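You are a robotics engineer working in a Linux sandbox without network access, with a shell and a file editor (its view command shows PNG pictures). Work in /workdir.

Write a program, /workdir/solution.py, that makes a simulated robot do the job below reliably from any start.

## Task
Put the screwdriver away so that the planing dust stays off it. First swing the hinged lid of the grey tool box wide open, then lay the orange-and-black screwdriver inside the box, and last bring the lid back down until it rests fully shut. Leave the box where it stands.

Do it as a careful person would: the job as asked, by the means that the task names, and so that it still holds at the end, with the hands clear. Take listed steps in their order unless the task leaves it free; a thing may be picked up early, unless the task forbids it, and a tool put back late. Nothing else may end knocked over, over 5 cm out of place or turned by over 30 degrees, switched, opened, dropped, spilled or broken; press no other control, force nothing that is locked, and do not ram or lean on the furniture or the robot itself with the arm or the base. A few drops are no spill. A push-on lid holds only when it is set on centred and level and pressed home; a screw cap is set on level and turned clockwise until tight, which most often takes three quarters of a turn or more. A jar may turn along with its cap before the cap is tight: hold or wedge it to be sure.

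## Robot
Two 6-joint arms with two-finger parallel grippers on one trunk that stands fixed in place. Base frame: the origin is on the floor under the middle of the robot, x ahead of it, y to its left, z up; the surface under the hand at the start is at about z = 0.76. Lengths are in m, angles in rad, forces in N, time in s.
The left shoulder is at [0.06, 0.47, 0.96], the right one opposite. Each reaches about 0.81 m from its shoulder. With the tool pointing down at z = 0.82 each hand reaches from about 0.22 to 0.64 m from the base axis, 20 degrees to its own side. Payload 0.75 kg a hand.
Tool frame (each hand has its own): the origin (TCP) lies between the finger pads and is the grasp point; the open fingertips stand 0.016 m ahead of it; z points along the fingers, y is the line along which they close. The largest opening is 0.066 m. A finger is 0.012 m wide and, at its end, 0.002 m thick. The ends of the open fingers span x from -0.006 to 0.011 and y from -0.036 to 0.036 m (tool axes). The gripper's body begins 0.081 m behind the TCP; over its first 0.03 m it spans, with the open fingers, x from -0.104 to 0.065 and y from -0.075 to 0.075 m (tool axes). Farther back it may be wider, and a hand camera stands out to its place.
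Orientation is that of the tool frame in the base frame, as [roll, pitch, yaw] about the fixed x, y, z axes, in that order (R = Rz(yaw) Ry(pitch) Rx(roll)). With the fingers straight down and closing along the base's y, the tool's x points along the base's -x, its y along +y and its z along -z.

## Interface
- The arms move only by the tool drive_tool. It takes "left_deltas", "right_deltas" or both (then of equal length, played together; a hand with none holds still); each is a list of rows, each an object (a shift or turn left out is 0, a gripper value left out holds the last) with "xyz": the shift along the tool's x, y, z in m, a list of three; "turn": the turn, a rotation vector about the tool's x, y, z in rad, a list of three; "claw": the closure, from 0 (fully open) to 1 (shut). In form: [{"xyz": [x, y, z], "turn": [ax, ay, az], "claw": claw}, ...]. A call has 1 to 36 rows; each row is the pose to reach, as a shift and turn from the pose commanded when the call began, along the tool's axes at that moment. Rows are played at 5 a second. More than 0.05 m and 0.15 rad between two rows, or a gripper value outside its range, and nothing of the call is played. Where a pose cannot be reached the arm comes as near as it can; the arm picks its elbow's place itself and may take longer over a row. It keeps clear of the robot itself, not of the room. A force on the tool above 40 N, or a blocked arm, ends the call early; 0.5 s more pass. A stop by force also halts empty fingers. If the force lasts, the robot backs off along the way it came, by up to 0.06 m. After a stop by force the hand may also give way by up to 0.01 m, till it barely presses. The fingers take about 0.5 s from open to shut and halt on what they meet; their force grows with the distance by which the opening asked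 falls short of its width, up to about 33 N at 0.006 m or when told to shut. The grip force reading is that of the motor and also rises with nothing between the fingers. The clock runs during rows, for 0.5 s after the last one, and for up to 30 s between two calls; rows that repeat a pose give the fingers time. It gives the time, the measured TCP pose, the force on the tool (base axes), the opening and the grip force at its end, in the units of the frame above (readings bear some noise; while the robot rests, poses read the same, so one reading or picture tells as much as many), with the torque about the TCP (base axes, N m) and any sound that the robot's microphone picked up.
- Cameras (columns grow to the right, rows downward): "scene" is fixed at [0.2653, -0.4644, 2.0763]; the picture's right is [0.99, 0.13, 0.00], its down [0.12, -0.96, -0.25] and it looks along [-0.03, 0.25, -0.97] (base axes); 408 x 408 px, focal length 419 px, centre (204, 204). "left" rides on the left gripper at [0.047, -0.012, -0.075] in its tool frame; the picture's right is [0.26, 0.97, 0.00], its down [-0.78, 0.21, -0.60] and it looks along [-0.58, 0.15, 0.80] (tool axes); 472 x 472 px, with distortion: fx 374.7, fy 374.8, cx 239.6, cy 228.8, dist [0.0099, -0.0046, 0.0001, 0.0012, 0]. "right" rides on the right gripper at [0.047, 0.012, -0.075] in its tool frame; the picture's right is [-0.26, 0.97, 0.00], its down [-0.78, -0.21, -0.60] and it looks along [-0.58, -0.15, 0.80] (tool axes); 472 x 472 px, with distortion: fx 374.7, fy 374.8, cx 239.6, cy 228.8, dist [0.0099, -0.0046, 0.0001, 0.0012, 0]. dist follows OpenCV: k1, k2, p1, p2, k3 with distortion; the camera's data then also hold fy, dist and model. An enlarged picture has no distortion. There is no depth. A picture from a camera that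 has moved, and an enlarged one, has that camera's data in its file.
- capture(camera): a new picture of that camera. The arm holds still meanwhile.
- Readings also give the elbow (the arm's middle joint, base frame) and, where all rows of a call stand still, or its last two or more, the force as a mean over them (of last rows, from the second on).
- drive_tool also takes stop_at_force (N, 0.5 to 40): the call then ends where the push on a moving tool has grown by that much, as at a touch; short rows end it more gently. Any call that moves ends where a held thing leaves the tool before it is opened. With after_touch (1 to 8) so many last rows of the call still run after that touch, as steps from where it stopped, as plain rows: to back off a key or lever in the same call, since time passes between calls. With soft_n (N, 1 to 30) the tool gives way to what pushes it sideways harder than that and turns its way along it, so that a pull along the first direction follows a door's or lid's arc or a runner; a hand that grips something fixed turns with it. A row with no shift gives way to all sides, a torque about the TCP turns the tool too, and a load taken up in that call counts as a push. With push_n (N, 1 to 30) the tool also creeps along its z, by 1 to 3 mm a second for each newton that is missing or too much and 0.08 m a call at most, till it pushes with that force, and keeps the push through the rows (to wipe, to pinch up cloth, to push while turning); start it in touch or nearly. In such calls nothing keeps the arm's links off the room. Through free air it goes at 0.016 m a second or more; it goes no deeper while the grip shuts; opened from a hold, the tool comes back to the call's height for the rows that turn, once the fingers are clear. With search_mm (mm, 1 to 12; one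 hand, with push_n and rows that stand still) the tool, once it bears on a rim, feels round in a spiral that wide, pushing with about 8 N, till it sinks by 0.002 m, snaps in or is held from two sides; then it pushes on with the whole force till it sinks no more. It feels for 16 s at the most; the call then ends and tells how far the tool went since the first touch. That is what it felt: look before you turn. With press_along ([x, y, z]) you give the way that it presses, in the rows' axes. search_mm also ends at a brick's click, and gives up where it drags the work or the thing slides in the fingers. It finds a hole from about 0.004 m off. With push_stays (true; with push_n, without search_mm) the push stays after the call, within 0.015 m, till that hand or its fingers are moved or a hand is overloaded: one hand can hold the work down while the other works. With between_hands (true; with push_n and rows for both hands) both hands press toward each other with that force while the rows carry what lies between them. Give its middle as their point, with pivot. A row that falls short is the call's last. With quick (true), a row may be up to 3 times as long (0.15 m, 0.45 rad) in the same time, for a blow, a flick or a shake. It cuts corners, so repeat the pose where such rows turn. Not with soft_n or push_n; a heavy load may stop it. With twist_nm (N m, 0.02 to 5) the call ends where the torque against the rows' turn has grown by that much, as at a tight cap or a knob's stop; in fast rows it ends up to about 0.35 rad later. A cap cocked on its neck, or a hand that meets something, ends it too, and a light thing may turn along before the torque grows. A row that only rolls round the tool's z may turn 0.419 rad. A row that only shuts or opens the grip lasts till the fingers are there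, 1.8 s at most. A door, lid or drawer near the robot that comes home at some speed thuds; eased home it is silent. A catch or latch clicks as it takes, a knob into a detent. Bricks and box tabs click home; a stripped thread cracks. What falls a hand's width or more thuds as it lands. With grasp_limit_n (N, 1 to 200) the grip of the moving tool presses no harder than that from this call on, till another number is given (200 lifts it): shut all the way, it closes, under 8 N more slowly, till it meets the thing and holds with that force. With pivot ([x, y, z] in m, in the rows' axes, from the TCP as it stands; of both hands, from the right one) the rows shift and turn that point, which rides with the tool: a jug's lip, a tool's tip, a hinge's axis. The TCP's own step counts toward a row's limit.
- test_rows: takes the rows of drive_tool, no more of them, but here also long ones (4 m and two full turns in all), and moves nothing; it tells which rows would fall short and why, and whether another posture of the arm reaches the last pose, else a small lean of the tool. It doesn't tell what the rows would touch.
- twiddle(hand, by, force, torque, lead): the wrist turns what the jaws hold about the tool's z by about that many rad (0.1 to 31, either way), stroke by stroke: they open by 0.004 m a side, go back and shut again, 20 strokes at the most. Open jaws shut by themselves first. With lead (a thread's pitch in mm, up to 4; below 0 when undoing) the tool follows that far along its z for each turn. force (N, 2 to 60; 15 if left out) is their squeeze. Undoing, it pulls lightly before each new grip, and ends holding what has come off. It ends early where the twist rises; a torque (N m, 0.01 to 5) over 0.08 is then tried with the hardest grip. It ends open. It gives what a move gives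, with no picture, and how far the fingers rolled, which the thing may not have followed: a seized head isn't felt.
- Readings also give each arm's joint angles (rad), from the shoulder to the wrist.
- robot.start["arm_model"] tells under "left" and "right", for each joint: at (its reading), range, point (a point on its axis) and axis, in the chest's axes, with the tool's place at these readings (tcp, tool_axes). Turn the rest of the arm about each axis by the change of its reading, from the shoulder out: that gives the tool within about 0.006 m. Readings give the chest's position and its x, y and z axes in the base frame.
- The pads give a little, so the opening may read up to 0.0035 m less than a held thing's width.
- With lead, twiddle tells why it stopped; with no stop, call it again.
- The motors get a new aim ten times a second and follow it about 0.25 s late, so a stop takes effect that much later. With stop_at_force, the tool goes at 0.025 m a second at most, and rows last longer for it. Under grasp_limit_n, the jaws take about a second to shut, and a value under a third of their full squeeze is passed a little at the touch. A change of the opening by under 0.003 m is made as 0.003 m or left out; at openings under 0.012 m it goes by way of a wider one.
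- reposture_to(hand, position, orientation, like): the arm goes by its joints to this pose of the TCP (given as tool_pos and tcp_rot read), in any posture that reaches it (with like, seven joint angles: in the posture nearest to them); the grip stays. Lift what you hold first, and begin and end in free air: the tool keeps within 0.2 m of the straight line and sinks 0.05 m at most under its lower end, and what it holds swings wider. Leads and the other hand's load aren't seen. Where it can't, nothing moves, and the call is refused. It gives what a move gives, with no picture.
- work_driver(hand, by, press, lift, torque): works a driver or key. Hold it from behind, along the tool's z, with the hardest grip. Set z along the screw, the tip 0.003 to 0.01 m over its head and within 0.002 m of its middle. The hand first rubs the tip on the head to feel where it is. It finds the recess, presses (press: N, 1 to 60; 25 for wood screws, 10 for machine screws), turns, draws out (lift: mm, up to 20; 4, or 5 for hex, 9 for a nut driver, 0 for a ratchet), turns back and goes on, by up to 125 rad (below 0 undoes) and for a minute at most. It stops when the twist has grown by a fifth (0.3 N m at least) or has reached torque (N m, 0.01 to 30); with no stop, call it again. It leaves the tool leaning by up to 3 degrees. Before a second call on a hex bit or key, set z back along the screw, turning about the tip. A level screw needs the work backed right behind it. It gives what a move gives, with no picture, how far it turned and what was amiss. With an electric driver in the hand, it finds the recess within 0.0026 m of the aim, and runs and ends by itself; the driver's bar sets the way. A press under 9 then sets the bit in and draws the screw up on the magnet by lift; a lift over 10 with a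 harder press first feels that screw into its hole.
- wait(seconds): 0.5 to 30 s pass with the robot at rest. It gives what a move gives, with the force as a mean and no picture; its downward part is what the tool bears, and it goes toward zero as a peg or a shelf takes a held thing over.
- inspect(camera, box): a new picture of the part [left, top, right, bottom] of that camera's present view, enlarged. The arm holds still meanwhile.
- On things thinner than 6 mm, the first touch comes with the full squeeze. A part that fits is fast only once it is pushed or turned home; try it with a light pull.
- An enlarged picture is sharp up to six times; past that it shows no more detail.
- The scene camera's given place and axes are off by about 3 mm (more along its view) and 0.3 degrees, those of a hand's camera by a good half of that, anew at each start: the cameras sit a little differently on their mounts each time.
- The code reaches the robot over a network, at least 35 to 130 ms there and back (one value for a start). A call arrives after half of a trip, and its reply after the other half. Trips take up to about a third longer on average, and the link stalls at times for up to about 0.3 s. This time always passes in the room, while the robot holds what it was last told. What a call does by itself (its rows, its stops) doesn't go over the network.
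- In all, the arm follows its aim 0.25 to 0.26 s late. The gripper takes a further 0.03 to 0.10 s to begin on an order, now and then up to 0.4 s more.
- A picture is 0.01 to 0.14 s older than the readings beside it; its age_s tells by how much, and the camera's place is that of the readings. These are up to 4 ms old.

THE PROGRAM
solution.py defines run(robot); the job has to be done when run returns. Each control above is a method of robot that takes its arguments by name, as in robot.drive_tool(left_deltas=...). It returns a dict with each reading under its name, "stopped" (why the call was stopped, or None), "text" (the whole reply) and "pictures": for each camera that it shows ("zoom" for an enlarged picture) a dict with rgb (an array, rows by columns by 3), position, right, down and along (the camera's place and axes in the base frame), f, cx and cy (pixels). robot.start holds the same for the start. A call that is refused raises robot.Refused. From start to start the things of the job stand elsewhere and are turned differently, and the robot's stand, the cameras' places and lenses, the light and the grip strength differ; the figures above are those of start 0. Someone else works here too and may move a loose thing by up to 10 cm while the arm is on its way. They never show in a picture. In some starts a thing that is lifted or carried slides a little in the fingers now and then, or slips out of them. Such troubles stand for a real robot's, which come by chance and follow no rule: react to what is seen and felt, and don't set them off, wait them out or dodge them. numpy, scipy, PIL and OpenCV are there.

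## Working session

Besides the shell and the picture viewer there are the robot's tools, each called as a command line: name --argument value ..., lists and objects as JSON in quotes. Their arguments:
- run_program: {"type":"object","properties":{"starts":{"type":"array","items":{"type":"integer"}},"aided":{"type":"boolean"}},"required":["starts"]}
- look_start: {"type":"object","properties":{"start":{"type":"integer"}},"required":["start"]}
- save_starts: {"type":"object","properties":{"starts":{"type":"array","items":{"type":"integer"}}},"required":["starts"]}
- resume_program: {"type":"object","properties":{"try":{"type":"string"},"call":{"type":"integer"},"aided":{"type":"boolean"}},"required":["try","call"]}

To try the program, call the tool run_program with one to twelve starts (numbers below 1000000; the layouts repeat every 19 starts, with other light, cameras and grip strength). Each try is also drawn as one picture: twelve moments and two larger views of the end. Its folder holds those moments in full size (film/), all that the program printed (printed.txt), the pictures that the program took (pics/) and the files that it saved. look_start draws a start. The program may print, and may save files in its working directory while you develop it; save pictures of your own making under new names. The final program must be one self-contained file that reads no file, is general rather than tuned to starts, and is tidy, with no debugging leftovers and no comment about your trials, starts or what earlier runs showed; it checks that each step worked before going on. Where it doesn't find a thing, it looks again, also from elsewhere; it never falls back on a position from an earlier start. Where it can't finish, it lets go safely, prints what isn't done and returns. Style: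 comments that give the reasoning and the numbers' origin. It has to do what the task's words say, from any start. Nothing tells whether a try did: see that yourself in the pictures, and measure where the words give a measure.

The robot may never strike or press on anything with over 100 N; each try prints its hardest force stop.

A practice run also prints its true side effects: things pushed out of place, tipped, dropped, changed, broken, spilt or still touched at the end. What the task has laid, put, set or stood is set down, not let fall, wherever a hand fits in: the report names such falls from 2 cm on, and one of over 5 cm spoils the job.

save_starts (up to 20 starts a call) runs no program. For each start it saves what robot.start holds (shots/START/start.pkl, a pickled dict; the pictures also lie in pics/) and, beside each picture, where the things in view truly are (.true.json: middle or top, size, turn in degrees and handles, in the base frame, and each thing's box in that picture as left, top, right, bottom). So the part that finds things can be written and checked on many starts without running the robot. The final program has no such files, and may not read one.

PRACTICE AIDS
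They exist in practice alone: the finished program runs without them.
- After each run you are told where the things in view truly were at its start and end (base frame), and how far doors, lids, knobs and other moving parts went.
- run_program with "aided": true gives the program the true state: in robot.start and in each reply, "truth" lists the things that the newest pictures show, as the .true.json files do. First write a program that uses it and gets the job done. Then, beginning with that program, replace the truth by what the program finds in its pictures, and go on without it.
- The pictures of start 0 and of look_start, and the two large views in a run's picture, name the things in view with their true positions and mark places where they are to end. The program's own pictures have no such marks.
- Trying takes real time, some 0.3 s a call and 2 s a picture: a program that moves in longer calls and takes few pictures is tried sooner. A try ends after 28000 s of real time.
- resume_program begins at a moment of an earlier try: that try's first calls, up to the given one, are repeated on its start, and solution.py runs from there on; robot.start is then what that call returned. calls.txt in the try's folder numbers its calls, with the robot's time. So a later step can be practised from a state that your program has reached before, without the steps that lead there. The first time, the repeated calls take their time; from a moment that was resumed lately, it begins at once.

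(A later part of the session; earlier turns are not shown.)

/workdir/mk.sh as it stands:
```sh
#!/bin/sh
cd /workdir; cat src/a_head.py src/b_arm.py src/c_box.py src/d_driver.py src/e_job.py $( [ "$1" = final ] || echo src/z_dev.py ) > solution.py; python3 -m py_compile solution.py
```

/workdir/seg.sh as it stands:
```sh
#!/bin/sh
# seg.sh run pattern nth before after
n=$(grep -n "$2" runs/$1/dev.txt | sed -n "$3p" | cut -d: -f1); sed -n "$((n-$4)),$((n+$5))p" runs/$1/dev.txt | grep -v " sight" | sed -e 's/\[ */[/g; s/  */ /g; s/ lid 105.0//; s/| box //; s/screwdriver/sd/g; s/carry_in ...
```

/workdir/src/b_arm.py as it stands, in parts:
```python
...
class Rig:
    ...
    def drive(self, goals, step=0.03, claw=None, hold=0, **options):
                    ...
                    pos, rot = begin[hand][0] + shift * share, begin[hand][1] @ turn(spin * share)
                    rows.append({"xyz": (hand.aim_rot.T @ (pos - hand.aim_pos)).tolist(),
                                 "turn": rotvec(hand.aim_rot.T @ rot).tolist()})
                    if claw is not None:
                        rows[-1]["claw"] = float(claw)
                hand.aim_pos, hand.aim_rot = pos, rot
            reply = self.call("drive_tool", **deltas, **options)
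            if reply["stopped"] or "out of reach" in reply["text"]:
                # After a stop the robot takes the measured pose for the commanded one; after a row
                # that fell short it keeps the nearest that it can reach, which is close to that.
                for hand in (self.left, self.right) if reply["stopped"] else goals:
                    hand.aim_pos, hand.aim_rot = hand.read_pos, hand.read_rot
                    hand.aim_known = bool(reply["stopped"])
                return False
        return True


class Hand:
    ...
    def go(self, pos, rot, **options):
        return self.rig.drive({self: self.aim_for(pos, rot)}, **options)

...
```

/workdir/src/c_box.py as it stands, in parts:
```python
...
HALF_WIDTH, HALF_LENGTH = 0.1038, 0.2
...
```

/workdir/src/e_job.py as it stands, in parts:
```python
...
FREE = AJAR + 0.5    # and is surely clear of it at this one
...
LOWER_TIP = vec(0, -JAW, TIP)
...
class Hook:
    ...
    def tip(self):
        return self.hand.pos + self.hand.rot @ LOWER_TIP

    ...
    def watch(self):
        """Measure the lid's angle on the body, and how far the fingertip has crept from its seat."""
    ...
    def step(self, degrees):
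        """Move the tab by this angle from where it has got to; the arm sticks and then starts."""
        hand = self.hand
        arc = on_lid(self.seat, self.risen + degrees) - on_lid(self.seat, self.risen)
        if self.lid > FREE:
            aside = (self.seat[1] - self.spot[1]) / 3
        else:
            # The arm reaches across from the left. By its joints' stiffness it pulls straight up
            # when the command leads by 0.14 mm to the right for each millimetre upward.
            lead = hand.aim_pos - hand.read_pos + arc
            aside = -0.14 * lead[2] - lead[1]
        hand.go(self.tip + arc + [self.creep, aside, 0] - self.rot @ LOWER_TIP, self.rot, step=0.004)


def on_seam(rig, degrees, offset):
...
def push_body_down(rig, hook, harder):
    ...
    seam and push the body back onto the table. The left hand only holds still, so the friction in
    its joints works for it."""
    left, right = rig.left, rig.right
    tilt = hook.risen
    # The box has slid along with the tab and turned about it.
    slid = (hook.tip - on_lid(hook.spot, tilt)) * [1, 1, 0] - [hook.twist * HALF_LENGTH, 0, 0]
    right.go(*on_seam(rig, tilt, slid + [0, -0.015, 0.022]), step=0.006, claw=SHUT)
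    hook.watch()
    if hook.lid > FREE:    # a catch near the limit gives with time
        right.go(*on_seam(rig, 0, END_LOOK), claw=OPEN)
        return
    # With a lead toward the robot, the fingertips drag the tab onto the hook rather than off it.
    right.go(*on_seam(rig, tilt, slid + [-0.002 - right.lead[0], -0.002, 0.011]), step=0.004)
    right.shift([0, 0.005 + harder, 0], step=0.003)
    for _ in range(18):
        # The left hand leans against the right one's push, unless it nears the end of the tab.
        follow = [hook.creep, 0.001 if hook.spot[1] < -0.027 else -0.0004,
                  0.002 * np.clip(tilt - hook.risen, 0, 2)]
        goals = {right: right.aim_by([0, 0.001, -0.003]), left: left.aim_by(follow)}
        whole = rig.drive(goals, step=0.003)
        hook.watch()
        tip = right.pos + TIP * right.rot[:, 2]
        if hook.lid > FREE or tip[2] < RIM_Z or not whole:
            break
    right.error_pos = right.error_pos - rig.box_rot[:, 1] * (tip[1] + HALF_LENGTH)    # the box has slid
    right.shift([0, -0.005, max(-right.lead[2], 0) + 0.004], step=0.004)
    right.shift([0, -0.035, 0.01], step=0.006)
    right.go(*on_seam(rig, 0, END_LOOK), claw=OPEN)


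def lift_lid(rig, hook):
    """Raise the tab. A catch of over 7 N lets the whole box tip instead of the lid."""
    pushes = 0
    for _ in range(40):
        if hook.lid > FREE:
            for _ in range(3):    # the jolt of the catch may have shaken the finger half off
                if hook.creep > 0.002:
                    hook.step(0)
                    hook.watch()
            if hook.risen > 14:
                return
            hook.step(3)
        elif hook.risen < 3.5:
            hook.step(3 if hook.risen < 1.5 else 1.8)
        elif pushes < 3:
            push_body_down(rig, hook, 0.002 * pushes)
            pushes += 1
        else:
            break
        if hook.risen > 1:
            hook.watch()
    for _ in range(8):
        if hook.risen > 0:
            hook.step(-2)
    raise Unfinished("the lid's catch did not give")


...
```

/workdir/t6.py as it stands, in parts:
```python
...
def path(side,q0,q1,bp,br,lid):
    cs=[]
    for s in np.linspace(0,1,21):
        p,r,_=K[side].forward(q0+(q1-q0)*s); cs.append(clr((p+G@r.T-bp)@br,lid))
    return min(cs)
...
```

```bash
cd /workdir && cp src/e_job.py e_job_068.py && python3 - <<'E'
p='src/b_arm.py'; s=open(p).read()
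old='''                # After a stop the robot takes the measured pose for the commanded one; after a row
                # that fell short it keeps the nearest that it can reach, which is close to that.
                for hand in (self.left, self.right) if reply["stopped"] else goals:
                    hand.aim_pos, hand.aim_rot = hand.read_pos, hand.read_rot
                    hand.aim_known = bool(reply["stopped"])
                return False
'''
new='''                # After an overload the robot takes the measured poses for the commanded ones; after
                # a touch, or a row that fell short, it keeps a command that is only close to that.
                overload = bool(reply["stopped"]) and "as was asked" not in reply["stopped"]
                for hand in (self.left, self.right) if overload else goals:
                    hand.aim_pos, hand.aim_rot, hand.aim_known = hand.read_pos, hand.read_rot, overload
                return False
'''
assert old in s; open(p,'w').write(s.replace(old,new))
p='src/e_job.py'; s=open(p).read()
old='''        hand.go(self.tip + arc + [self.creep, aside, 0] - self.rot @ LOWER_TIP, self.rot, step=0.004)

'''
new=old+'''    def reseat(self):
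        """The jolt of the catch may have shaken the finger half off the tab."""
        for _ in range(3):
            if self.creep > 0.002:
                self.step(0)
                self.watch()

'''
assert s.count(old)==1; s=s.replace(old,new)
old='''            for _ in range(3):    # the jolt of the catch may have shaken the finger half off
                if hook.creep > 0.002:
                    hook.step(0)
                    hook.watch()
'''
assert old in s; s=s.replace(old,'''            hook.reseat()
''')
old='''            break
    right.error_pos = right.error_pos - rig.box_rot[:, 1] * (tip[1] + HALF_LENGTH)    # the box has slid
'''
new='''            break
    if hook.lid > FREE:
        hook.reseat()
    right.error_pos = right.error_pos - rig.box_rot[:, 1] * (tip[1] + HALF_LENGTH)    # the box has slid
'''
assert old in s; s=s.replace(old,new)
open(p,'w').write(s)
E
grep -n "def reseat" -B4 -A12 src/e_job.py; awk 'length>105' src/[a-e]_*.py; ./seg.sh 068_start131 "slipped" 1 22 3 200 2>/dev/null | cut -c1-200 | tail -30
```

```text
259-            lead = hand.aim_pos - hand.read_pos + arc
260-            aside = -0.14 * lead[2] - lead[1]
261-        hand.go(self.tip + arc + [self.creep, aside, 0] - self.rot @ LOWER_TIP, self.rot, step=0.004)
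262-
263:    def reseat(self):
264-        """The jolt of the catch may have shaken the finger half off the tab."""
265-        for _ in range(3):
266-            if self.creep > 0.002:
267-                self.step(0)
268-                self.watch()
269-
270-
271-def on_seam(rig, degrees, offset):
272-    """The right hand's pose with its fingertips next to the seam, near the front of the box's end,
273-    when the box is tipped back by this angle. At this slope the tips need little pressure to hold."""
274-    rot = about_y(degrees) @ side_on(heading(end_rot(rig)[:, 2]), 42)
275-    return on_lid(vec(-0.07, -HALF_LENGTH, RIM_Z) + offset, degrees) - rot[:, 2] * TIP, rot
```

```bash
cd /workdir && grep -n "slipped" -B34 -A3 runs/068_start131/dev.txt | cut -c1-190 | head -60
```

```text
(no output)
```

```bash
cd /workdir && grep -n "Trying" -B26 -A1 runs/068_start131/dev.txt | cut -c1-190 | head -60
```

```text
42-      watch risen 4.6 lid -0.0 creep 0.0,-13
43-40 push_body_down r [ -50 -228  159] p42 lag [2 3 2] F [-5 -2  4] g0.0 | box [0.429, -0.023] -88 t6 lid 0.1
44-41 push_body_down r [ -49 -226  158] p42 lag [1 5 4] F [-8 -8  3] g0.0 | box [0.429, -0.023] -88 t6 lid 0.1
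45-42 push_body_down l [-107  -27  178] p6 lag [-2 -4 54] F [  2 -10 -20] g66.1 r [ -48 -226  155] p42 lag [0 6 3] F [ -6 -10   5] g0.0 | box [0.429, -0.023] -88 t6 lid 0.1
46-   .. 43 sight [108/75] score 108 share 0.75 [-12.9  15.1 -21.3] [ 0.3 -6.  -4.2] lid -0.0 (0.1)
47-      watch risen 5.2 lid -0.0 creep 0.2,-13
48-44 push_body_down l [-106  -27  178] p6 lag [-2 -5 54] F [  2 -11 -20] g66.1 r [ -48 -224  155] p42 lag [0 6 1] F [ -6 -10   9] g0.0 | box [0.429, -0.022] -88 t6 lid 0.1
49-   .. 45 sight [106/73] score 106 share 0.74 [-13.1  14.4 -20.9] [ 0.3 -5.9 -4.2] lid -0.0 (0.1)
50-      watch risen 5.1 lid -0.0 creep 0.1,-13
51-46 push_body_down l [-106  -25  178] p7 lag [-3 -6 55] F [  0   3 -20] g66.1 r [ -47 -223  154] p42 lag [-1  6 -2] F [ -4 -10  12] g0.0 | box [0.43, -0.02] -88 t6 lid 0.1
52-   .. 47 sight [107/77] score 107 share 0.74 [-13.4  12.9 -19.9] [ 0.3 -5.7 -4.4] lid -0.0 (0.1)
53-      watch risen 4.9 lid -0.0 creep 0.0,-13
54-48 push_body_down l [-105  -24  177] p7 lag [-4 -8 55] F [ -1   9 -20] g66.1 r [ -46 -222  153] p41 lag [-2  5 -4] F [ -5 -11  15] g0.0 | box [0.43, -0.019] -88 t6 lid 0.1
55-   .. 49 sight [109/80] score 109 share 0.75 [-14.   11.5 -19.4] [ 0.2 -5.4 -4.6] lid 0.0 (0.1)
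56-      watch risen 4.7 lid 0.0 creep 0.0,-14
57-50 push_body_down l [-104  -24  177] p7 lag [-5 -9 55] F [ -2  15 -19] g66.1 r [ -45 -221  153] p41 lag [-3  6 -6] F [ -2 -10  16] g0.0 | box [0.431, -0.017] -88 t6 lid 0.2
58-   .. 51 sight [105/81] score 105 share 0.72 [-14.2  10.7 -19.2] [ 0.1 -5.5 -4.9] lid 0.0 (0.4)
59-      watch risen 4.7 lid 0.0 creep 0.0,-14
60-52 push_body_down l [-107  -31  194] p5 lag [-1 -1 38] F [  0   1 -10] g66.1 r [ -48 -216  143] p42 lag [0 2 0] F [4 0 7] g0.0 | box [0.438, -0.019] -86 t0 lid 9.9
61-   .. 53 sight [64/75] score 75 share 0.74 [-12.2  16.5   2.7] [-0.  -0.5 -6. ] lid 10.5 (9.9)
62-      watch risen 9.7 lid 10.5 creep 6.3,-17
63-54 push_body_down r [ -48 -215  143] p42 lag [0 0 5] F [4 3 1] g0.0 | box [0.438, -0.019] -86 t0 lid 10.1
64-55 push_body_down r [ -48 -250  146] p42 lag [ 0  0 11] F [14  5 -7] g0.0 | box [0.438, -0.019] -86 t0 lid 2.5
65-56 push_body_down r [ -69 -256  177] p42 lag [-1 -1  9] F [14  3 -5] g66.1 | box [0.438, -0.019] -86 t0 lid 2.4
66-   .. 57 sight [0/7] score 7 share 0.20 [-10.7  17.9   1.2] [ 0.6 -0.4 -6.9] lid 12.0 (2.4)
67-   .. 58 sight [0/21] score 21 share 0.26 [-3.1  9.2 -7.8] [ 0.8  1.8 -3.5] lid 12.4 (2.4)
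68:Trying to open the lid: the left camera lost the tab.
69-59 withdraw r [ -69 -301  178] p42 lag [ 0 -1  8] F [14  3 -4] g66.1 | box [0.438, -0.019] -86 t0 lid 2.4
```

```bash
cd /workdir && ./mk.sh final && wc -l solution.py && grep -n -i -E "pickle|open\(|truth|debug|trial|start [0-9]|layout" solution.py; python3 -m pyflakes solution.py 2>/dev/null; cp solution.py sol_069.py
```

```text
1533 solution.py
```

run_program --starts '[200,201,202,203,204,205,206,207,208,209]'

```text
start 200: the program ran to its end; ended at 345 s after 250 calls; force stops 0; side effects: none; picture: runs/069_start200/film.png
truly, at the start (base frame, m): tool box lid middle [0.393, 0.015, 0.927], turned to -0.0 degrees (shut 0.0, open 105.0); cross screwdriver middle [0.417, -0.255, 0.775], turned 172.0 degrees; tool box middle [0.394, 0.015, 0.821], turned -87.0 degrees
truly, at the end (base frame, m): tool box lid middle [0.392, 0.02, 0.927], turned to -0.0 degrees (shut 0.0, open 105.0); cross screwdriver middle [0.389, -0.023, 0.779], turned 89.0 degrees; tool box middle [0.393, 0.02, 0.822], turned -87.0 degrees
truly, parts that move: tool box lid turns from 0 (shut) to 105 (open) degrees: -0 at the start, -0 to 105 on the way, -0 at the end; planer depth knob turns from 0 (shut) to 300 (open) degrees: 75 at the start, 75 to 75 on the way, 75 at the end
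The screwdriver lies in the tool box and the lid is shut.

start 201: the program ran to its end; ended at 366 s after 249 calls; force stops 0; side effects: none; picture: runs/069_start201/film.png
truly, at the start (base frame, m): tool box lid middle [0.39, 0.001, 0.927], turned to -0.0 degrees (shut 0.0, open 105.0); cross screwdriver middle [0.367, -0.338, 0.775], turned 148.0 degrees; tool box middle [0.391, 0.001, 0.821], turned -86.0 degrees
truly, at the end (base frame, m): tool box lid middle [0.387, 0.005, 0.927], turned to -0.0 degrees (shut 0.0, open 105.0); cross screwdriver middle [0.386, -0.035, 0.779], turned 97.0 degrees; tool box middle [0.388, 0.005, 0.822], turned -86.0 degrees
truly, parts that move: tool box lid turns from 0 (shut) to 105 (open) degrees: -0 at the start, -0 to 105 on the way, -0 at the end
The screwdriver lies in the tool box and the lid is shut.

start 202: the program ran to its end; ended at 390 s after 278 calls; force stops 0; side effects: none; picture: runs/069_start202/film.png
truly, at the start (base frame, m): tool box lid middle [0.304, 0.051, 0.927], turned to -0.0 degrees (shut 0.0, open 105.0); cross screwdriver middle [0.287, -0.301, 0.775], turned -33.0 degrees; tool box middle [0.305, 0.051, 0.821], turned -91.0 degrees
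truly, at the end (base frame, m): tool box lid middle [0.3, 0.054, 0.927], turned to -0.0 degrees (shut 0.0, open 105.0); cross screwdriver middle [0.292, 0.018, 0.779], turned 92.0 degrees; tool box middle [0.301, 0.054, 0.822], turned -90.0 degrees
truly, parts that move: tool box lid turns from 0 (shut) to 105 (open) degrees: -0 at the start, -0 to 105 on the way, -0 at the end
Trying to lay the screwdriver in the box: the handle slipped.
The screwdriver lies in the tool box and the lid is shut.

start 203: the program ran to its end; ended at 338 s after 242 calls; force stops 1, the hardest at 40 N; side effects: none; picture: runs/069_start203/film.png
truly, at the start (base frame, m): tool box lid middle [0.372, 0.025, 0.927], turned to -0.0 degrees (shut 0.0, open 105.0); cross screwdriver middle [0.307, -0.29, 0.775], turned 64.0 degrees; tool box middle [0.373, 0.025, 0.821], turned -90.0 degrees
truly, at the end (base frame, m): tool box lid middle [0.371, 0.026, 0.927], turned to -0.0 degrees (shut 0.0, open 105.0); cross screwdriver middle [0.37, -0.011, 0.779], turned 88.0 degrees; tool box middle [0.372, 0.026, 0.822], turned -90.0 degrees
truly, parts that move: tool box lid turns from 0 (shut) to 105 (open) degrees: -0 at the start, -0 to 105 on the way, -0 at the end
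The screwdriver lies in the tool box and the lid is shut.

start 204: the program ran to its end; ended at 346 s after 249 calls; force stops 0; side effects: none; picture: runs/069_start204/film.png
truly, at the start (base frame, m): tool box lid middle [0.365, 0.0, 0.927], turned to -0.0 degrees (shut 0.0, open 105.0); cross screwdriver middle [0.409, -0.368, 0.775], turned 81.0 degrees; tool box middle [0.366, 0.0, 0.821], turned -81.0 degrees
truly, at the end (base frame, m): tool box lid middle [0.363, 0.004, 0.927], turned to -0.0 degrees (shut 0.0, open 105.0); cross screwdriver middle [0.376, -0.028, 0.779], turned 92.0 degrees; tool box middle [0.364, 0.005, 0.822], turned -81.0 degrees
truly, parts that move: tool box lid turns from 0 (shut) to 105 (open) degrees: -0 at the start, -0 to 105 on the way, -0 at the end
The screwdriver lies in the tool box and the lid is shut.

start 205: the program ran to its end; ended at 338 s after 239 calls; force stops 0; side effects: none; picture: runs/069_start205/film.png
truly, at the start (base frame, m): tool box lid middle [0.322, 0.171, 0.927], turned to -0.0 degrees (shut 0.0, open 105.0); cross screwdriver middle [0.326, -0.216, 0.775], turned -1.0 degrees; tool box middle [0.323, 0.171, 0.821], turned -86.0 degrees
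truly, at the end (base frame, m): tool box lid middle [0.323, 0.178, 0.927], turned to -0.0 degrees (shut 0.0, open 105.0); cross screwdriver middle [0.328, 0.153, 0.779], turned 96.0 degrees; tool box middle [0.324, 0.178, 0.822], turned -84.0 degrees
truly, parts that move: tool box lid turns from 0 (shut) to 105 (open) degrees: -0 at the start, -0 to 105 on the way, -0 at the end
The screwdriver lies in the tool box and the lid is shut.

start 206: the program ran to its end; ended at 279 s after 189 calls; force stops 0; side effects: none; picture: runs/069_start206/film.png
truly, at the start (base frame, m): tool box lid middle [0.372, 0.025, 0.927], turned to -0.0 degrees (shut 0.0, open 105.0); cross screwdriver middle [0.326, -0.273, 0.775], turned 152.0 degrees; tool box middle [0.373, 0.025, 0.821], turned -90.0 degrees
truly, at the end (base frame, m): tool box lid middle [0.382, 0.027, 0.927], turned to -0.0 degrees (shut 0.0, open 105.0); cross screwdriver middle [0.384, -0.007, 0.779], turned 90.0 degrees; tool box middle [0.383, 0.027, 0.822], turned -89.0 degrees
truly, parts that move: tool box lid turns from 0 (shut) to 105 (open) degrees: -0 at the start, -0 to 105 on the way, -0 at the end
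The screwdriver lies in the tool box and the lid is shut.

start 207: the program ran to its end; ended at 358 s after 235 calls; force stops 0; side effects: none; picture: runs/069_start207/film.png
truly, at the start (base frame, m): tool box lid middle [0.424, -0.012, 0.927], turned to -0.0 degrees (shut 0.0, open 105.0); cross screwdriver middle [0.477, -0.363, 0.768], turned -157.0 degrees; tool box middle [0.425, -0.012, 0.821], turned -92.0 degrees
truly, at the end (base frame, m): tool box lid middle [0.426, -0.009, 0.927], turned to -0.0 degrees (shut 0.0, open 105.0); cross screwdriver middle [0.426, -0.042, 0.772], turned 90.0 degrees; tool box middle [0.427, -0.009, 0.822], turned -91.0 degrees
truly, parts that move: tool box lid turns from 0 (shut) to 105 (open) degrees: -0 at the start, -0 to 105 on the way, -0 at the end; planer front shoe slides from 0 (shut) to 2 (open) mm: 0.5 at the start, 0.5 to 0.5 on the way, 0.5 at the end
The screwdriver lies in the tool box and the lid is shut.

start 208: the program ran to its end; ended at 359 s after 246 calls; force stops 0; side effects: none; picture: runs/069_start208/film.png
truly, at the start (base frame, m): tool box lid middle [0.372, 0.025, 0.927], turned to -0.0 degrees (shut 0.0, open 105.0); cross screwdriver middle [0.339, -0.34, 0.775], turned -119.0 degrees; tool box middle [0.373, 0.025, 0.821], turned -90.0 degrees
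truly, at the end (base frame, m): tool box lid middle [0.371, 0.026, 0.927], turned to -0.0 degrees (shut 0.0, open 105.0); cross screwdriver middle [0.369, -0.007, 0.779], turned 91.0 degrees; tool box middle [0.372, 0.026, 0.822], turned -90.0 degrees
truly, parts that move: tool box lid turns from 0 (shut) to 105 (open) degrees: -0 at the start, -0 to 105 on the way, -0 at the end
The screwdriver lies in the tool box and the lid is shut.

start 209: the program ran to its end; ended at 468 s after 325 calls; force stops 0; side effects: none; picture: runs/069_start209/film.png
truly, at the start (base frame, m): tool box lid middle [0.334, 0.026, 0.927], turned to -0.0 degrees (shut 0.0, open 105.0); cross screwdriver middle [0.409, -0.5, 0.775], turned -123.0 degrees; tool box middle [0.335, 0.026, 0.821], turned -100.0 degrees
truly, at the end (base frame, m): tool box lid middle [0.332, 0.029, 0.927], turned to -0.0 degrees (shut 0.0, open 105.0); tool box middle [0.333, 0.029, 0.822], turned -98.0 degrees
truly, parts that move: tool box lid turns from 0 (shut) to 105 (open) degrees: -0 at the start, -0 to 105 on the way, -0 at the end; planer lock-on button slides from 0 (shut) to 4 (open) mm: -0 at the start, -0 to -0 on the way, -0 at the end; planer trigger slides from 0 (shut) to 7 (open) mm: -0 at the start, -0 to -0 on the way, -0 at the end; planer depth knob turns from 0 (shut) to 300 (open) degrees: 75 at the start, 75 to 75 on the way, 75 at the end; planer drum turns from 0 (shut) to 360 (open) degrees: -0 at the start, -0 to -0 on the way, -0 at the end; planer front shoe slides from 0 (shut) to 2 (open) mm: 0.5 at the start, 0.5 to 0.5 on the way, 0.5 at the end
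Trying to lay the screwdriver in the box: the handle slipped.
Trying to lay the screwdriver in the box: the handle slipped.
The screwdriver lies in the tool box and the lid is shut.
```

```bash
cd /workdir && cmp solution.py sol_069.py && ls runs/069_start209 runs/069_start209/film && ls runs/069_start209/pics | tail -50 | tr '\n' ' '; cat runs/069_start209/printed.txt
```

```text
runs/069_start209:
calls.txt
film
film.png
pics
printed.txt
solution.py

runs/069_start209/film:
00_0s.png
01_20s.png
02_58s.png
03_81s.png
04_104s.png
05_141s.png
06_167s.png
07_228s.png
08_272s.png
09_321s.png
10_424s.png
11_468s.png
233_right.json 233_right.png 234_right.json 234_right.png 239_scene.json 239_scene.png 240_zoom.json 240_zoom.png 241_zoom.json 241_zoom.png 242_zoom.json 242_zoom.png 243_zoom.json 243_zoom.png 244_zoom.json 244_zoom.png 247_right.json 247_right.png 250_right.json 250_right.png 253_right.json 253_right.png 255_right.json 255_right.png 258_right.json 258_right.png 260_right.json 260_right.png 294_right.json 294_right.png 295_right.json 295_right.png 300_scene.json 300_scene.png 303_left.json 303_left.png 306_right.json 306_right.png 341_left.json 341_left.png 343_left.json 343_left.png 345_left.json 345_left.png 358_left.json 358_left.png 360_left.json 360_left.png 362_left.json 362_left.png Trying to lay the screwdriver in the box: the handle slipped.
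Trying to lay the screwdriver in the box: the handle slipped.
The screwdriver lies in the tool box and the lid is shut.
```

View /workdir/runs/069_start209/film.png

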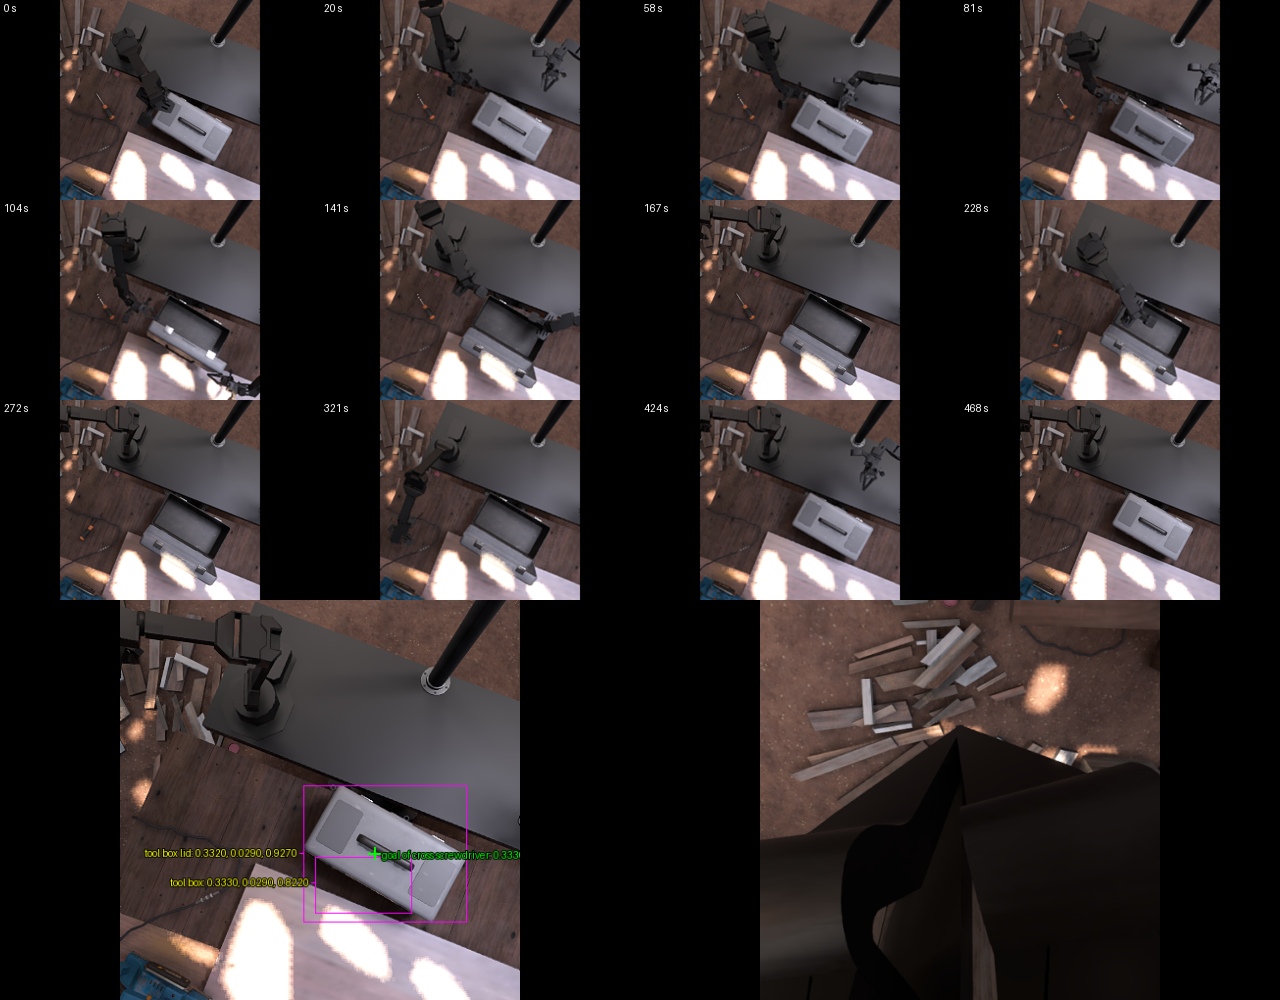

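```bash
cd /workdir && cat > inbox.py <<'E'
import sys,glob,os,re
from PIL import Image, ImageDraw
tiles=[]
for d in sorted(glob.glob('runs/%s_*'%sys.argv[1])):
    fs=sorted(glob.glob(d+'/pics/*.png'),key=lambda f:int(os.path.basename(f).split('_')[0]))
    last_scene=max(i for i,f in enumerate(fs) if f.endswith('scene.png'))
    f=fs[last_scene-1]
    im=Image.open(f).convert('RGB').resize((330,330)); ImageDraw.Draw(im).text((4,4),d[5:]+' '+os.path.basename(f),fill=(255,255,0)); tiles.append(im)
n=4; W=Image.new('RGB',(330*n,330*((len(tiles)+n-1)//n)))
for i,t in enumerate(tiles): W.paste(t,(330*(i%n),330*(i//n)))
W.save('view/inbox.png')
E
python3 inbox.py 069; sed -n '150,235p' runs/069_start209/calls.txt | cut -c1-150
```

```text
150 208.8 s drive_tool
151 211.9 s drive_tool
152 212.9 s drive_tool
153 213.8 s drive_tool
154 216.1 s reposture_to
155 216.2 s capture
156 222.2 s reposture_to
157 223.8 s drive_tool
158 223.9 s capture
159 226.3 s drive_tool
160 226.4 s capture
161 226.6 s capture
162 227.8 s drive_tool
163 229.8 s drive_tool
164 232.7 s reposture_to
165 234.8 s reposture_to
166 235.8 s drive_tool
167 235.9 s capture
168 238.0 s reposture_to
169 239.1 s drive_tool
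170 239.2 s capture
171 242.7 s reposture_to
172 244.3 s drive_tool
173 244.4 s capture
174 245.8 s drive_tool
175 245.9 s capture
176 247.6 s drive_tool
177 247.7 s capture
178 249.2 s drive_tool
179 249.3 s capture
180 250.9 s drive_tool
181 251.7 s drive_tool
182 253.0 s drive_tool
183 254.0 s drive_tool
184 255.0 s drive_tool
185 256.0 s drive_tool
186 257.9 s drive_tool
187 259.6 s drive_tool
188 260.9 s drive_tool
189 261.9 s drive_tool
190 263.6 s drive_tool
191 264.8 s drive_tool
192 266.8 s drive_tool
193 268.2 s drive_tool
194 269.0 s drive_tool
195 272.0 s reposture_to
196 272.1 s capture
197 278.1 s reposture_to
198 279.8 s drive_tool
199 280.0 s capture
200 282.4 s drive_tool
201 282.6 s capture
202 282.7 s capture
203 283.9 s drive_tool
204 285.9 s drive_tool
205 288.9 s reposture_to
206 288.9 s capture
207 289.1 s inspect
208 289.2 s inspect
209 289.4 s inspect
210 289.5 s inspect
211 289.6 s inspect
212 291.8 s reposture_to
213 292.8 s drive_tool
214 292.9 s capture
215 295.0 s reposture_to
216 296.0 s drive_tool
217 296.1 s capture
218 299.5 s reposture_to
219 301.1 s drive_tool
220 301.2 s capture
221 302.6 s drive_tool
222 302.7 s capture
223 304.5 s drive_tool
224 304.6 s capture
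225 306.2 s drive_tool
226 306.3 s capture
227 307.8 s drive_tool
228 308.6 s drive_tool
229 309.4 s drive_tool
230 310.6 s drive_tool
231 311.6 s drive_tool
232 312.7 s drive_tool
233 313.7 s drive_tool
234 315.9 s drive_tool
235 317.3 s drive_tool
```

View /workdir/view/inbox.png

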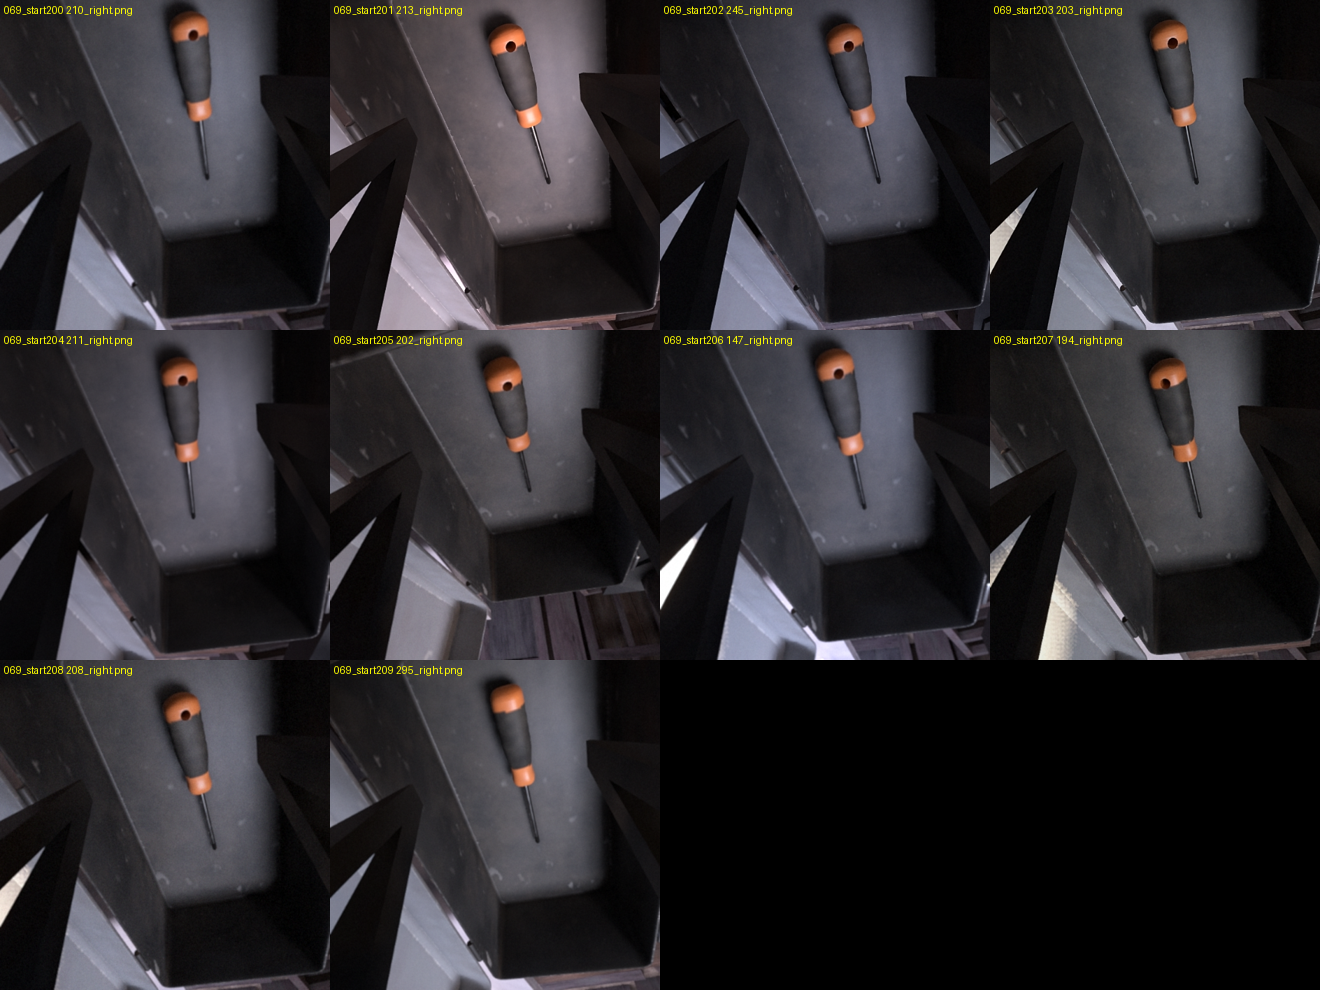

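```bash
cd /workdir && grep -v -E "s (drive_tool|capture|inspect|reposture_to)$" runs/069_start203/calls.txt | head
```

```text
(no output)
```

run_program --starts '[210,211,212,213,214,215,216,217,218]'

```text
start 210: the program ran to its end; ended at 346 s after 240 calls; force stops 0; side effects: none; picture: runs/070_start210/film.png
truly, at the start (base frame, m): tool box lid middle [0.332, 0.064, 0.927], turned to -0.0 degrees (shut 0.0, open 105.0); cross screwdriver middle [0.373, -0.444, 0.775], turned -98.0 degrees; tool box middle [0.333, 0.064, 0.821], turned -81.0 degrees
truly, at the end (base frame, m): tool box lid middle [0.341, 0.066, 0.927], turned to -0.0 degrees (shut 0.0, open 105.0); cross screwdriver middle [0.344, 0.039, 0.776], turned 99.0 degrees; tool box middle [0.342, 0.066, 0.822], turned -80.0 degrees
truly, parts that move: tool box lid turns from 0 (shut) to 105 (open) degrees: -0 at the start, -0 to 105 on the way, -0 at the end
Trying to lay the screwdriver in the box: the handle slipped.
The screwdriver lies in the tool box and the lid is shut.

start 211: the program ran to its end; ended at 351 s after 239 calls; force stops 0; side effects: none; picture: runs/070_start211/film.png
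truly, at the start (base frame, m): tool box lid middle [0.363, 0.057, 0.927], turned to -0.0 degrees (shut 0.0, open 105.0); cross screwdriver middle [0.422, -0.384, 0.775], turned -99.0 degrees; tool box middle [0.364, 0.057, 0.821], turned -86.0 degrees
truly, at the end (base frame, m): tool box lid middle [0.361, 0.06, 0.927], turned to -0.0 degrees (shut 0.0, open 105.0); cross screwdriver middle [0.35, 0.029, 0.779], turned 102.0 degrees; tool box middle [0.362, 0.06, 0.822], turned -86.0 degrees
truly, parts that move: tool box lid turns from 0 (shut) to 105 (open) degrees: -0 at the start, -0 to 105 on the way, -0 at the end
The screwdriver lies in the tool box and the lid is shut.

start 212: the program ran to its end; ended at 355 s after 240 calls; force stops 0; side effects: none; picture: runs/070_start212/film.png
truly, at the start (base frame, m): tool box lid middle [0.378, 0.034, 0.927], turned to -0.0 degrees (shut 0.0, open 105.0); cross screwdriver middle [0.335, -0.326, 0.775], turned -46.0 degrees; tool box middle [0.379, 0.034, 0.821], turned -88.0 degrees
truly, at the end (base frame, m): tool box lid middle [0.381, 0.039, 0.927], turned to -0.0 degrees (shut 0.0, open 105.0); cross screwdriver middle [0.382, 0.002, 0.779], turned 93.0 degrees; tool box middle [0.382, 0.039, 0.822], turned -88.0 degrees
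truly, parts that move: tool box lid turns from 0 (shut) to 105 (open) degrees: -0 at the start, -0 to 105 on the way, -0 at the end
The screwdriver lies in the tool box and the lid is shut.

start 213: the program ran to its end; ended at 355 s after 237 calls; force stops 0; side effects: none; picture: runs/070_start213/film.png
truly, at the start (base frame, m): tool box lid middle [0.354, 0.154, 0.927], turned to -0.0 degrees (shut 0.0, open 105.0); cross screwdriver middle [0.409, -0.226, 0.775], turned -93.0 degrees; tool box middle [0.355, 0.154, 0.821], turned -84.0 degrees
truly, at the end (base frame, m): tool box lid middle [0.354, 0.155, 0.927], turned to -0.0 degrees (shut 0.0, open 105.0); cross screwdriver middle [0.354, 0.126, 0.779], turned 97.0 degrees; tool box middle [0.355, 0.155, 0.822], turned -83.0 degrees
truly, parts that move: tool box lid turns from 0 (shut) to 105 (open) degrees: -0 at the start, -0 to 105 on the way, -0 at the end
The screwdriver lies in the tool box and the lid is shut.

start 214: the program ran to its end; ended at 355 s after 247 calls; force stops 1, the hardest at 48 N; side effects: none; picture: runs/070_start214/film.png
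truly, at the start (base frame, m): tool box lid middle [0.369, 0.016, 0.927], turned to -0.0 degrees (shut 0.0, open 105.0); cross screwdriver middle [0.372, -0.476, 0.775], turned 117.0 degrees; tool box middle [0.37, 0.016, 0.821], turned -91.0 degrees
truly, at the end (base frame, m): tool box lid middle [0.37, 0.019, 0.927], turned to -0.0 degrees (shut 0.0, open 105.0); cross screwdriver middle [0.371, -0.022, 0.779], turned 88.0 degrees; tool box middle [0.371, 0.019, 0.822], turned -91.0 degrees
truly, parts that move: tool box lid turns from 0 (shut) to 105 (open) degrees: -0 at the start, -0 to 105 on the way, -0 at the end
The screwdriver lies in the tool box and the lid is shut.

start 215: the program ran to its end; ended at 356 s after 247 calls; force stops 0; side effects: none; picture: runs/070_start215/film.png
truly, at the start (base frame, m): tool box lid middle [0.402, -0.038, 0.927], turned to -0.0 degrees (shut 0.0, open 105.0); cross screwdriver middle [0.331, -0.413, 0.775], turned -62.0 degrees; tool box middle [0.403, -0.038, 0.821], turned -91.0 degrees
truly, at the end (base frame, m): tool box lid middle [0.397, -0.034, 0.927], turned to -0.0 degrees (shut 0.0, open 105.0); cross screwdriver middle [0.394, -0.07, 0.779], turned 88.0 degrees; tool box middle [0.398, -0.034, 0.822], turned -91.0 degrees
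truly, parts that move: tool box lid turns from 0 (shut) to 105 (open) degrees: -0 at the start, -0 to 105 on the way, -0 at the end
The screwdriver lies in the tool box and the lid is shut.

start 216: the program ran to its end; ended at 354 s after 246 calls; force stops 0; side effects: none; picture: runs/070_start216/film.png
truly, at the start (base frame, m): tool box lid middle [0.364, -0.048, 0.927], turned to -0.0 degrees (shut 0.0, open 105.0); cross screwdriver middle [0.369, -0.394, 0.775], turned -123.0 degrees; tool box middle [0.365, -0.048, 0.821], turned -79.0 degrees
truly, at the end (base frame, m): tool box lid middle [0.362, -0.046, 0.927], turned to -0.0 degrees (shut 0.0, open 105.0); cross screwdriver middle [0.37, -0.079, 0.779], turned 102.0 degrees; tool box middle [0.363, -0.046, 0.822], turned -78.0 degrees
truly, parts that move: tool box lid turns from 0 (shut) to 105 (open) degrees: -0 at the start, -0 to 105 on the way, -0 at the end
The screwdriver lies in the tool box and the lid is shut.

start 217: the program ran to its end; ended at 360 s after 251 calls; force stops 0; side effects: none; picture: runs/070_start217/film.png
truly, at the start (base frame, m): tool box lid middle [0.364, -0.022, 0.927], turned to -0.0 degrees (shut 0.0, open 105.0); cross screwdriver middle [0.313, -0.323, 0.775], turned -18.0 degrees; tool box middle [0.365, -0.022, 0.821], turned -87.0 degrees
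truly, at the end (base frame, m): tool box lid middle [0.365, -0.017, 0.927], turned to -0.0 degrees (shut 0.0, open 105.0); cross screwdriver middle [0.369, -0.05, 0.779], turned 94.0 degrees; tool box middle [0.366, -0.017, 0.822], turned -86.0 degrees
truly, parts that move: tool box lid turns from 0 (shut) to 105 (open) degrees: -0 at the start, -0 to 105 on the way, -0 at the end
The screwdriver lies in the tool box and the lid is shut.

start 218: the program ran to its end; ended at 287 s after 193 calls; force stops 0; side effects: none; picture: runs/070_start218/film.png
truly, at the start (base frame, m): tool box lid middle [0.391, 0.014, 0.927], turned to -0.0 degrees (shut 0.0, open 105.0); cross screwdriver middle [0.313, -0.398, 0.775], turned -99.0 degrees; tool box middle [0.392, 0.014, 0.821], turned -100.0 degrees
truly, at the end (base frame, m): tool box lid middle [0.397, 0.016, 0.927], turned to -0.0 degrees (shut 0.0, open 105.0); cross screwdriver middle [0.391, -0.014, 0.779], turned 81.0 degrees; tool box middle [0.398, 0.015, 0.821], turned -100.0 degrees
truly, parts that move: tool box lid turns from 0 (shut) to 105 (open) degrees: -0 at the start, -0 to 105 on the way, -0 at the end
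The screwdriver lies in the tool box and the lid is shut.
```

```bash
cd /workdir && python3 inbox.py 070
```

```text
(no output)
```

View /workdir/view/inbox.png

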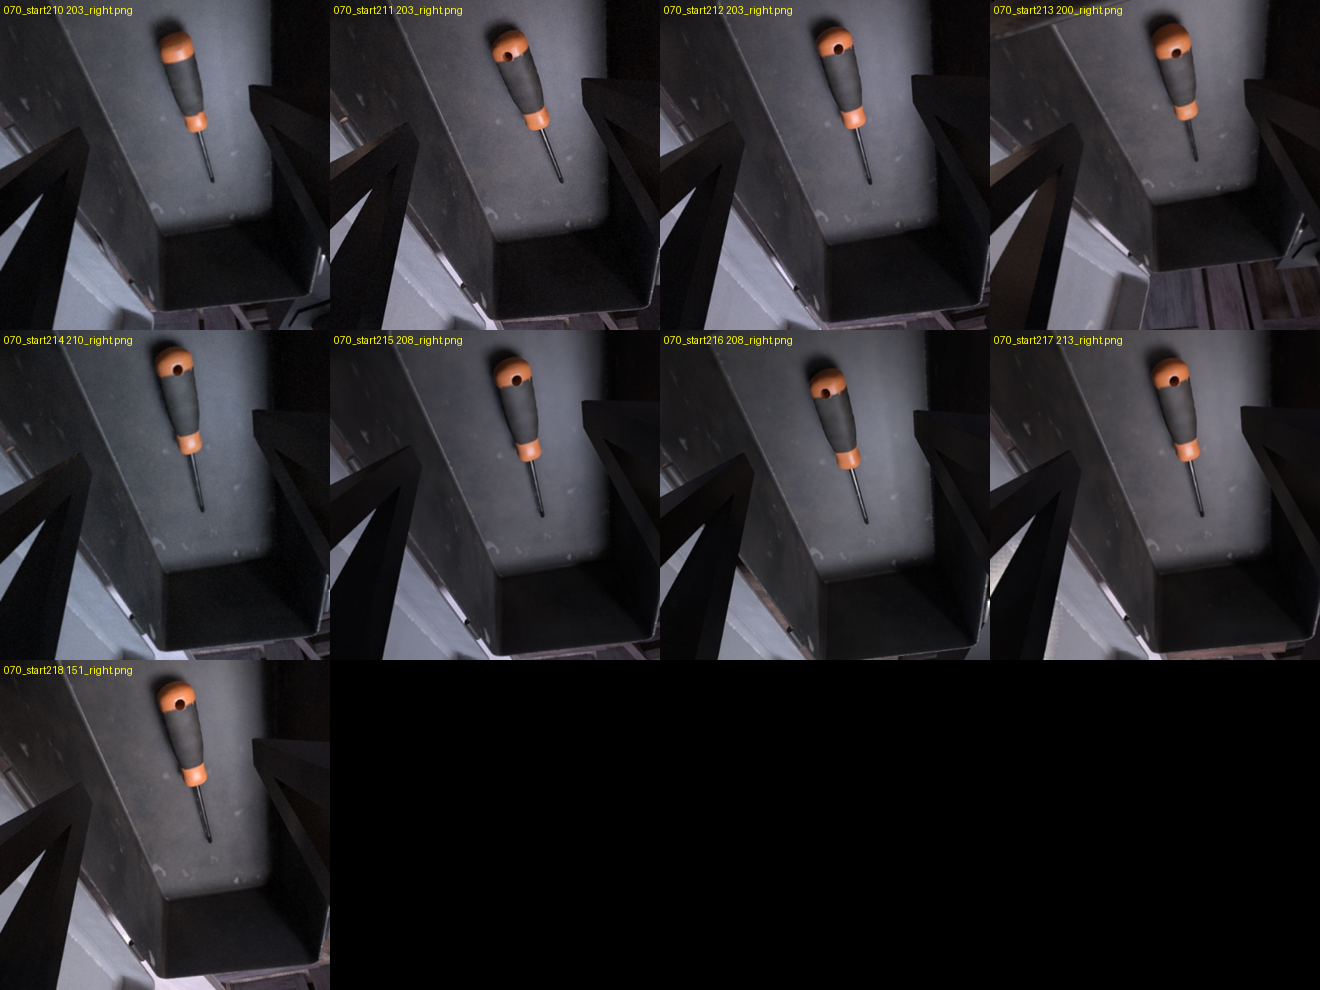

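View /workdir/runs/070_start214/film.png

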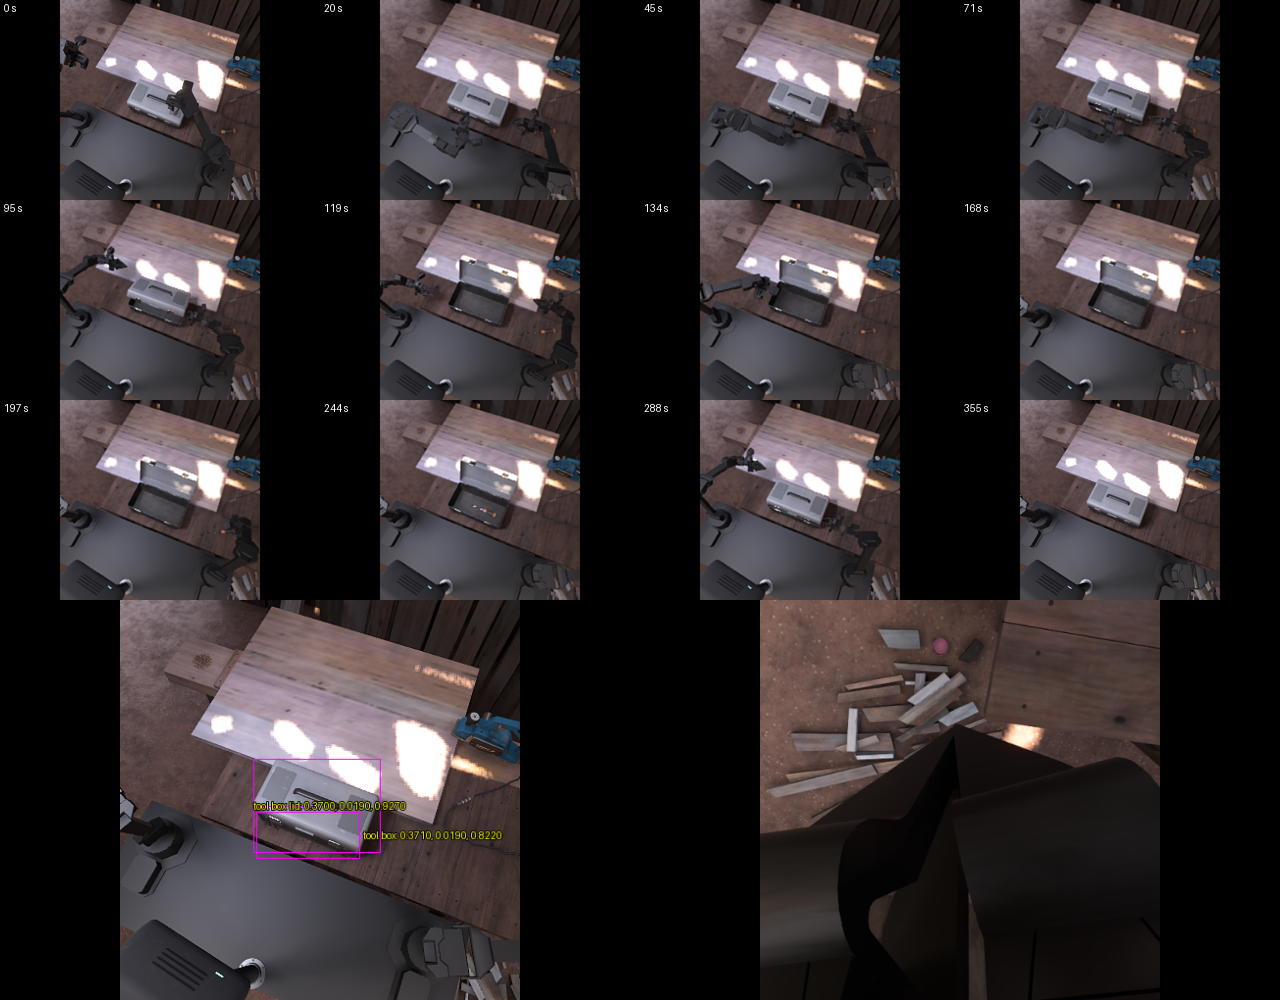

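```bash
cd /workdir && cmp solution.py sol_069.py && ./mk.sh
```

```text
(no output)
```

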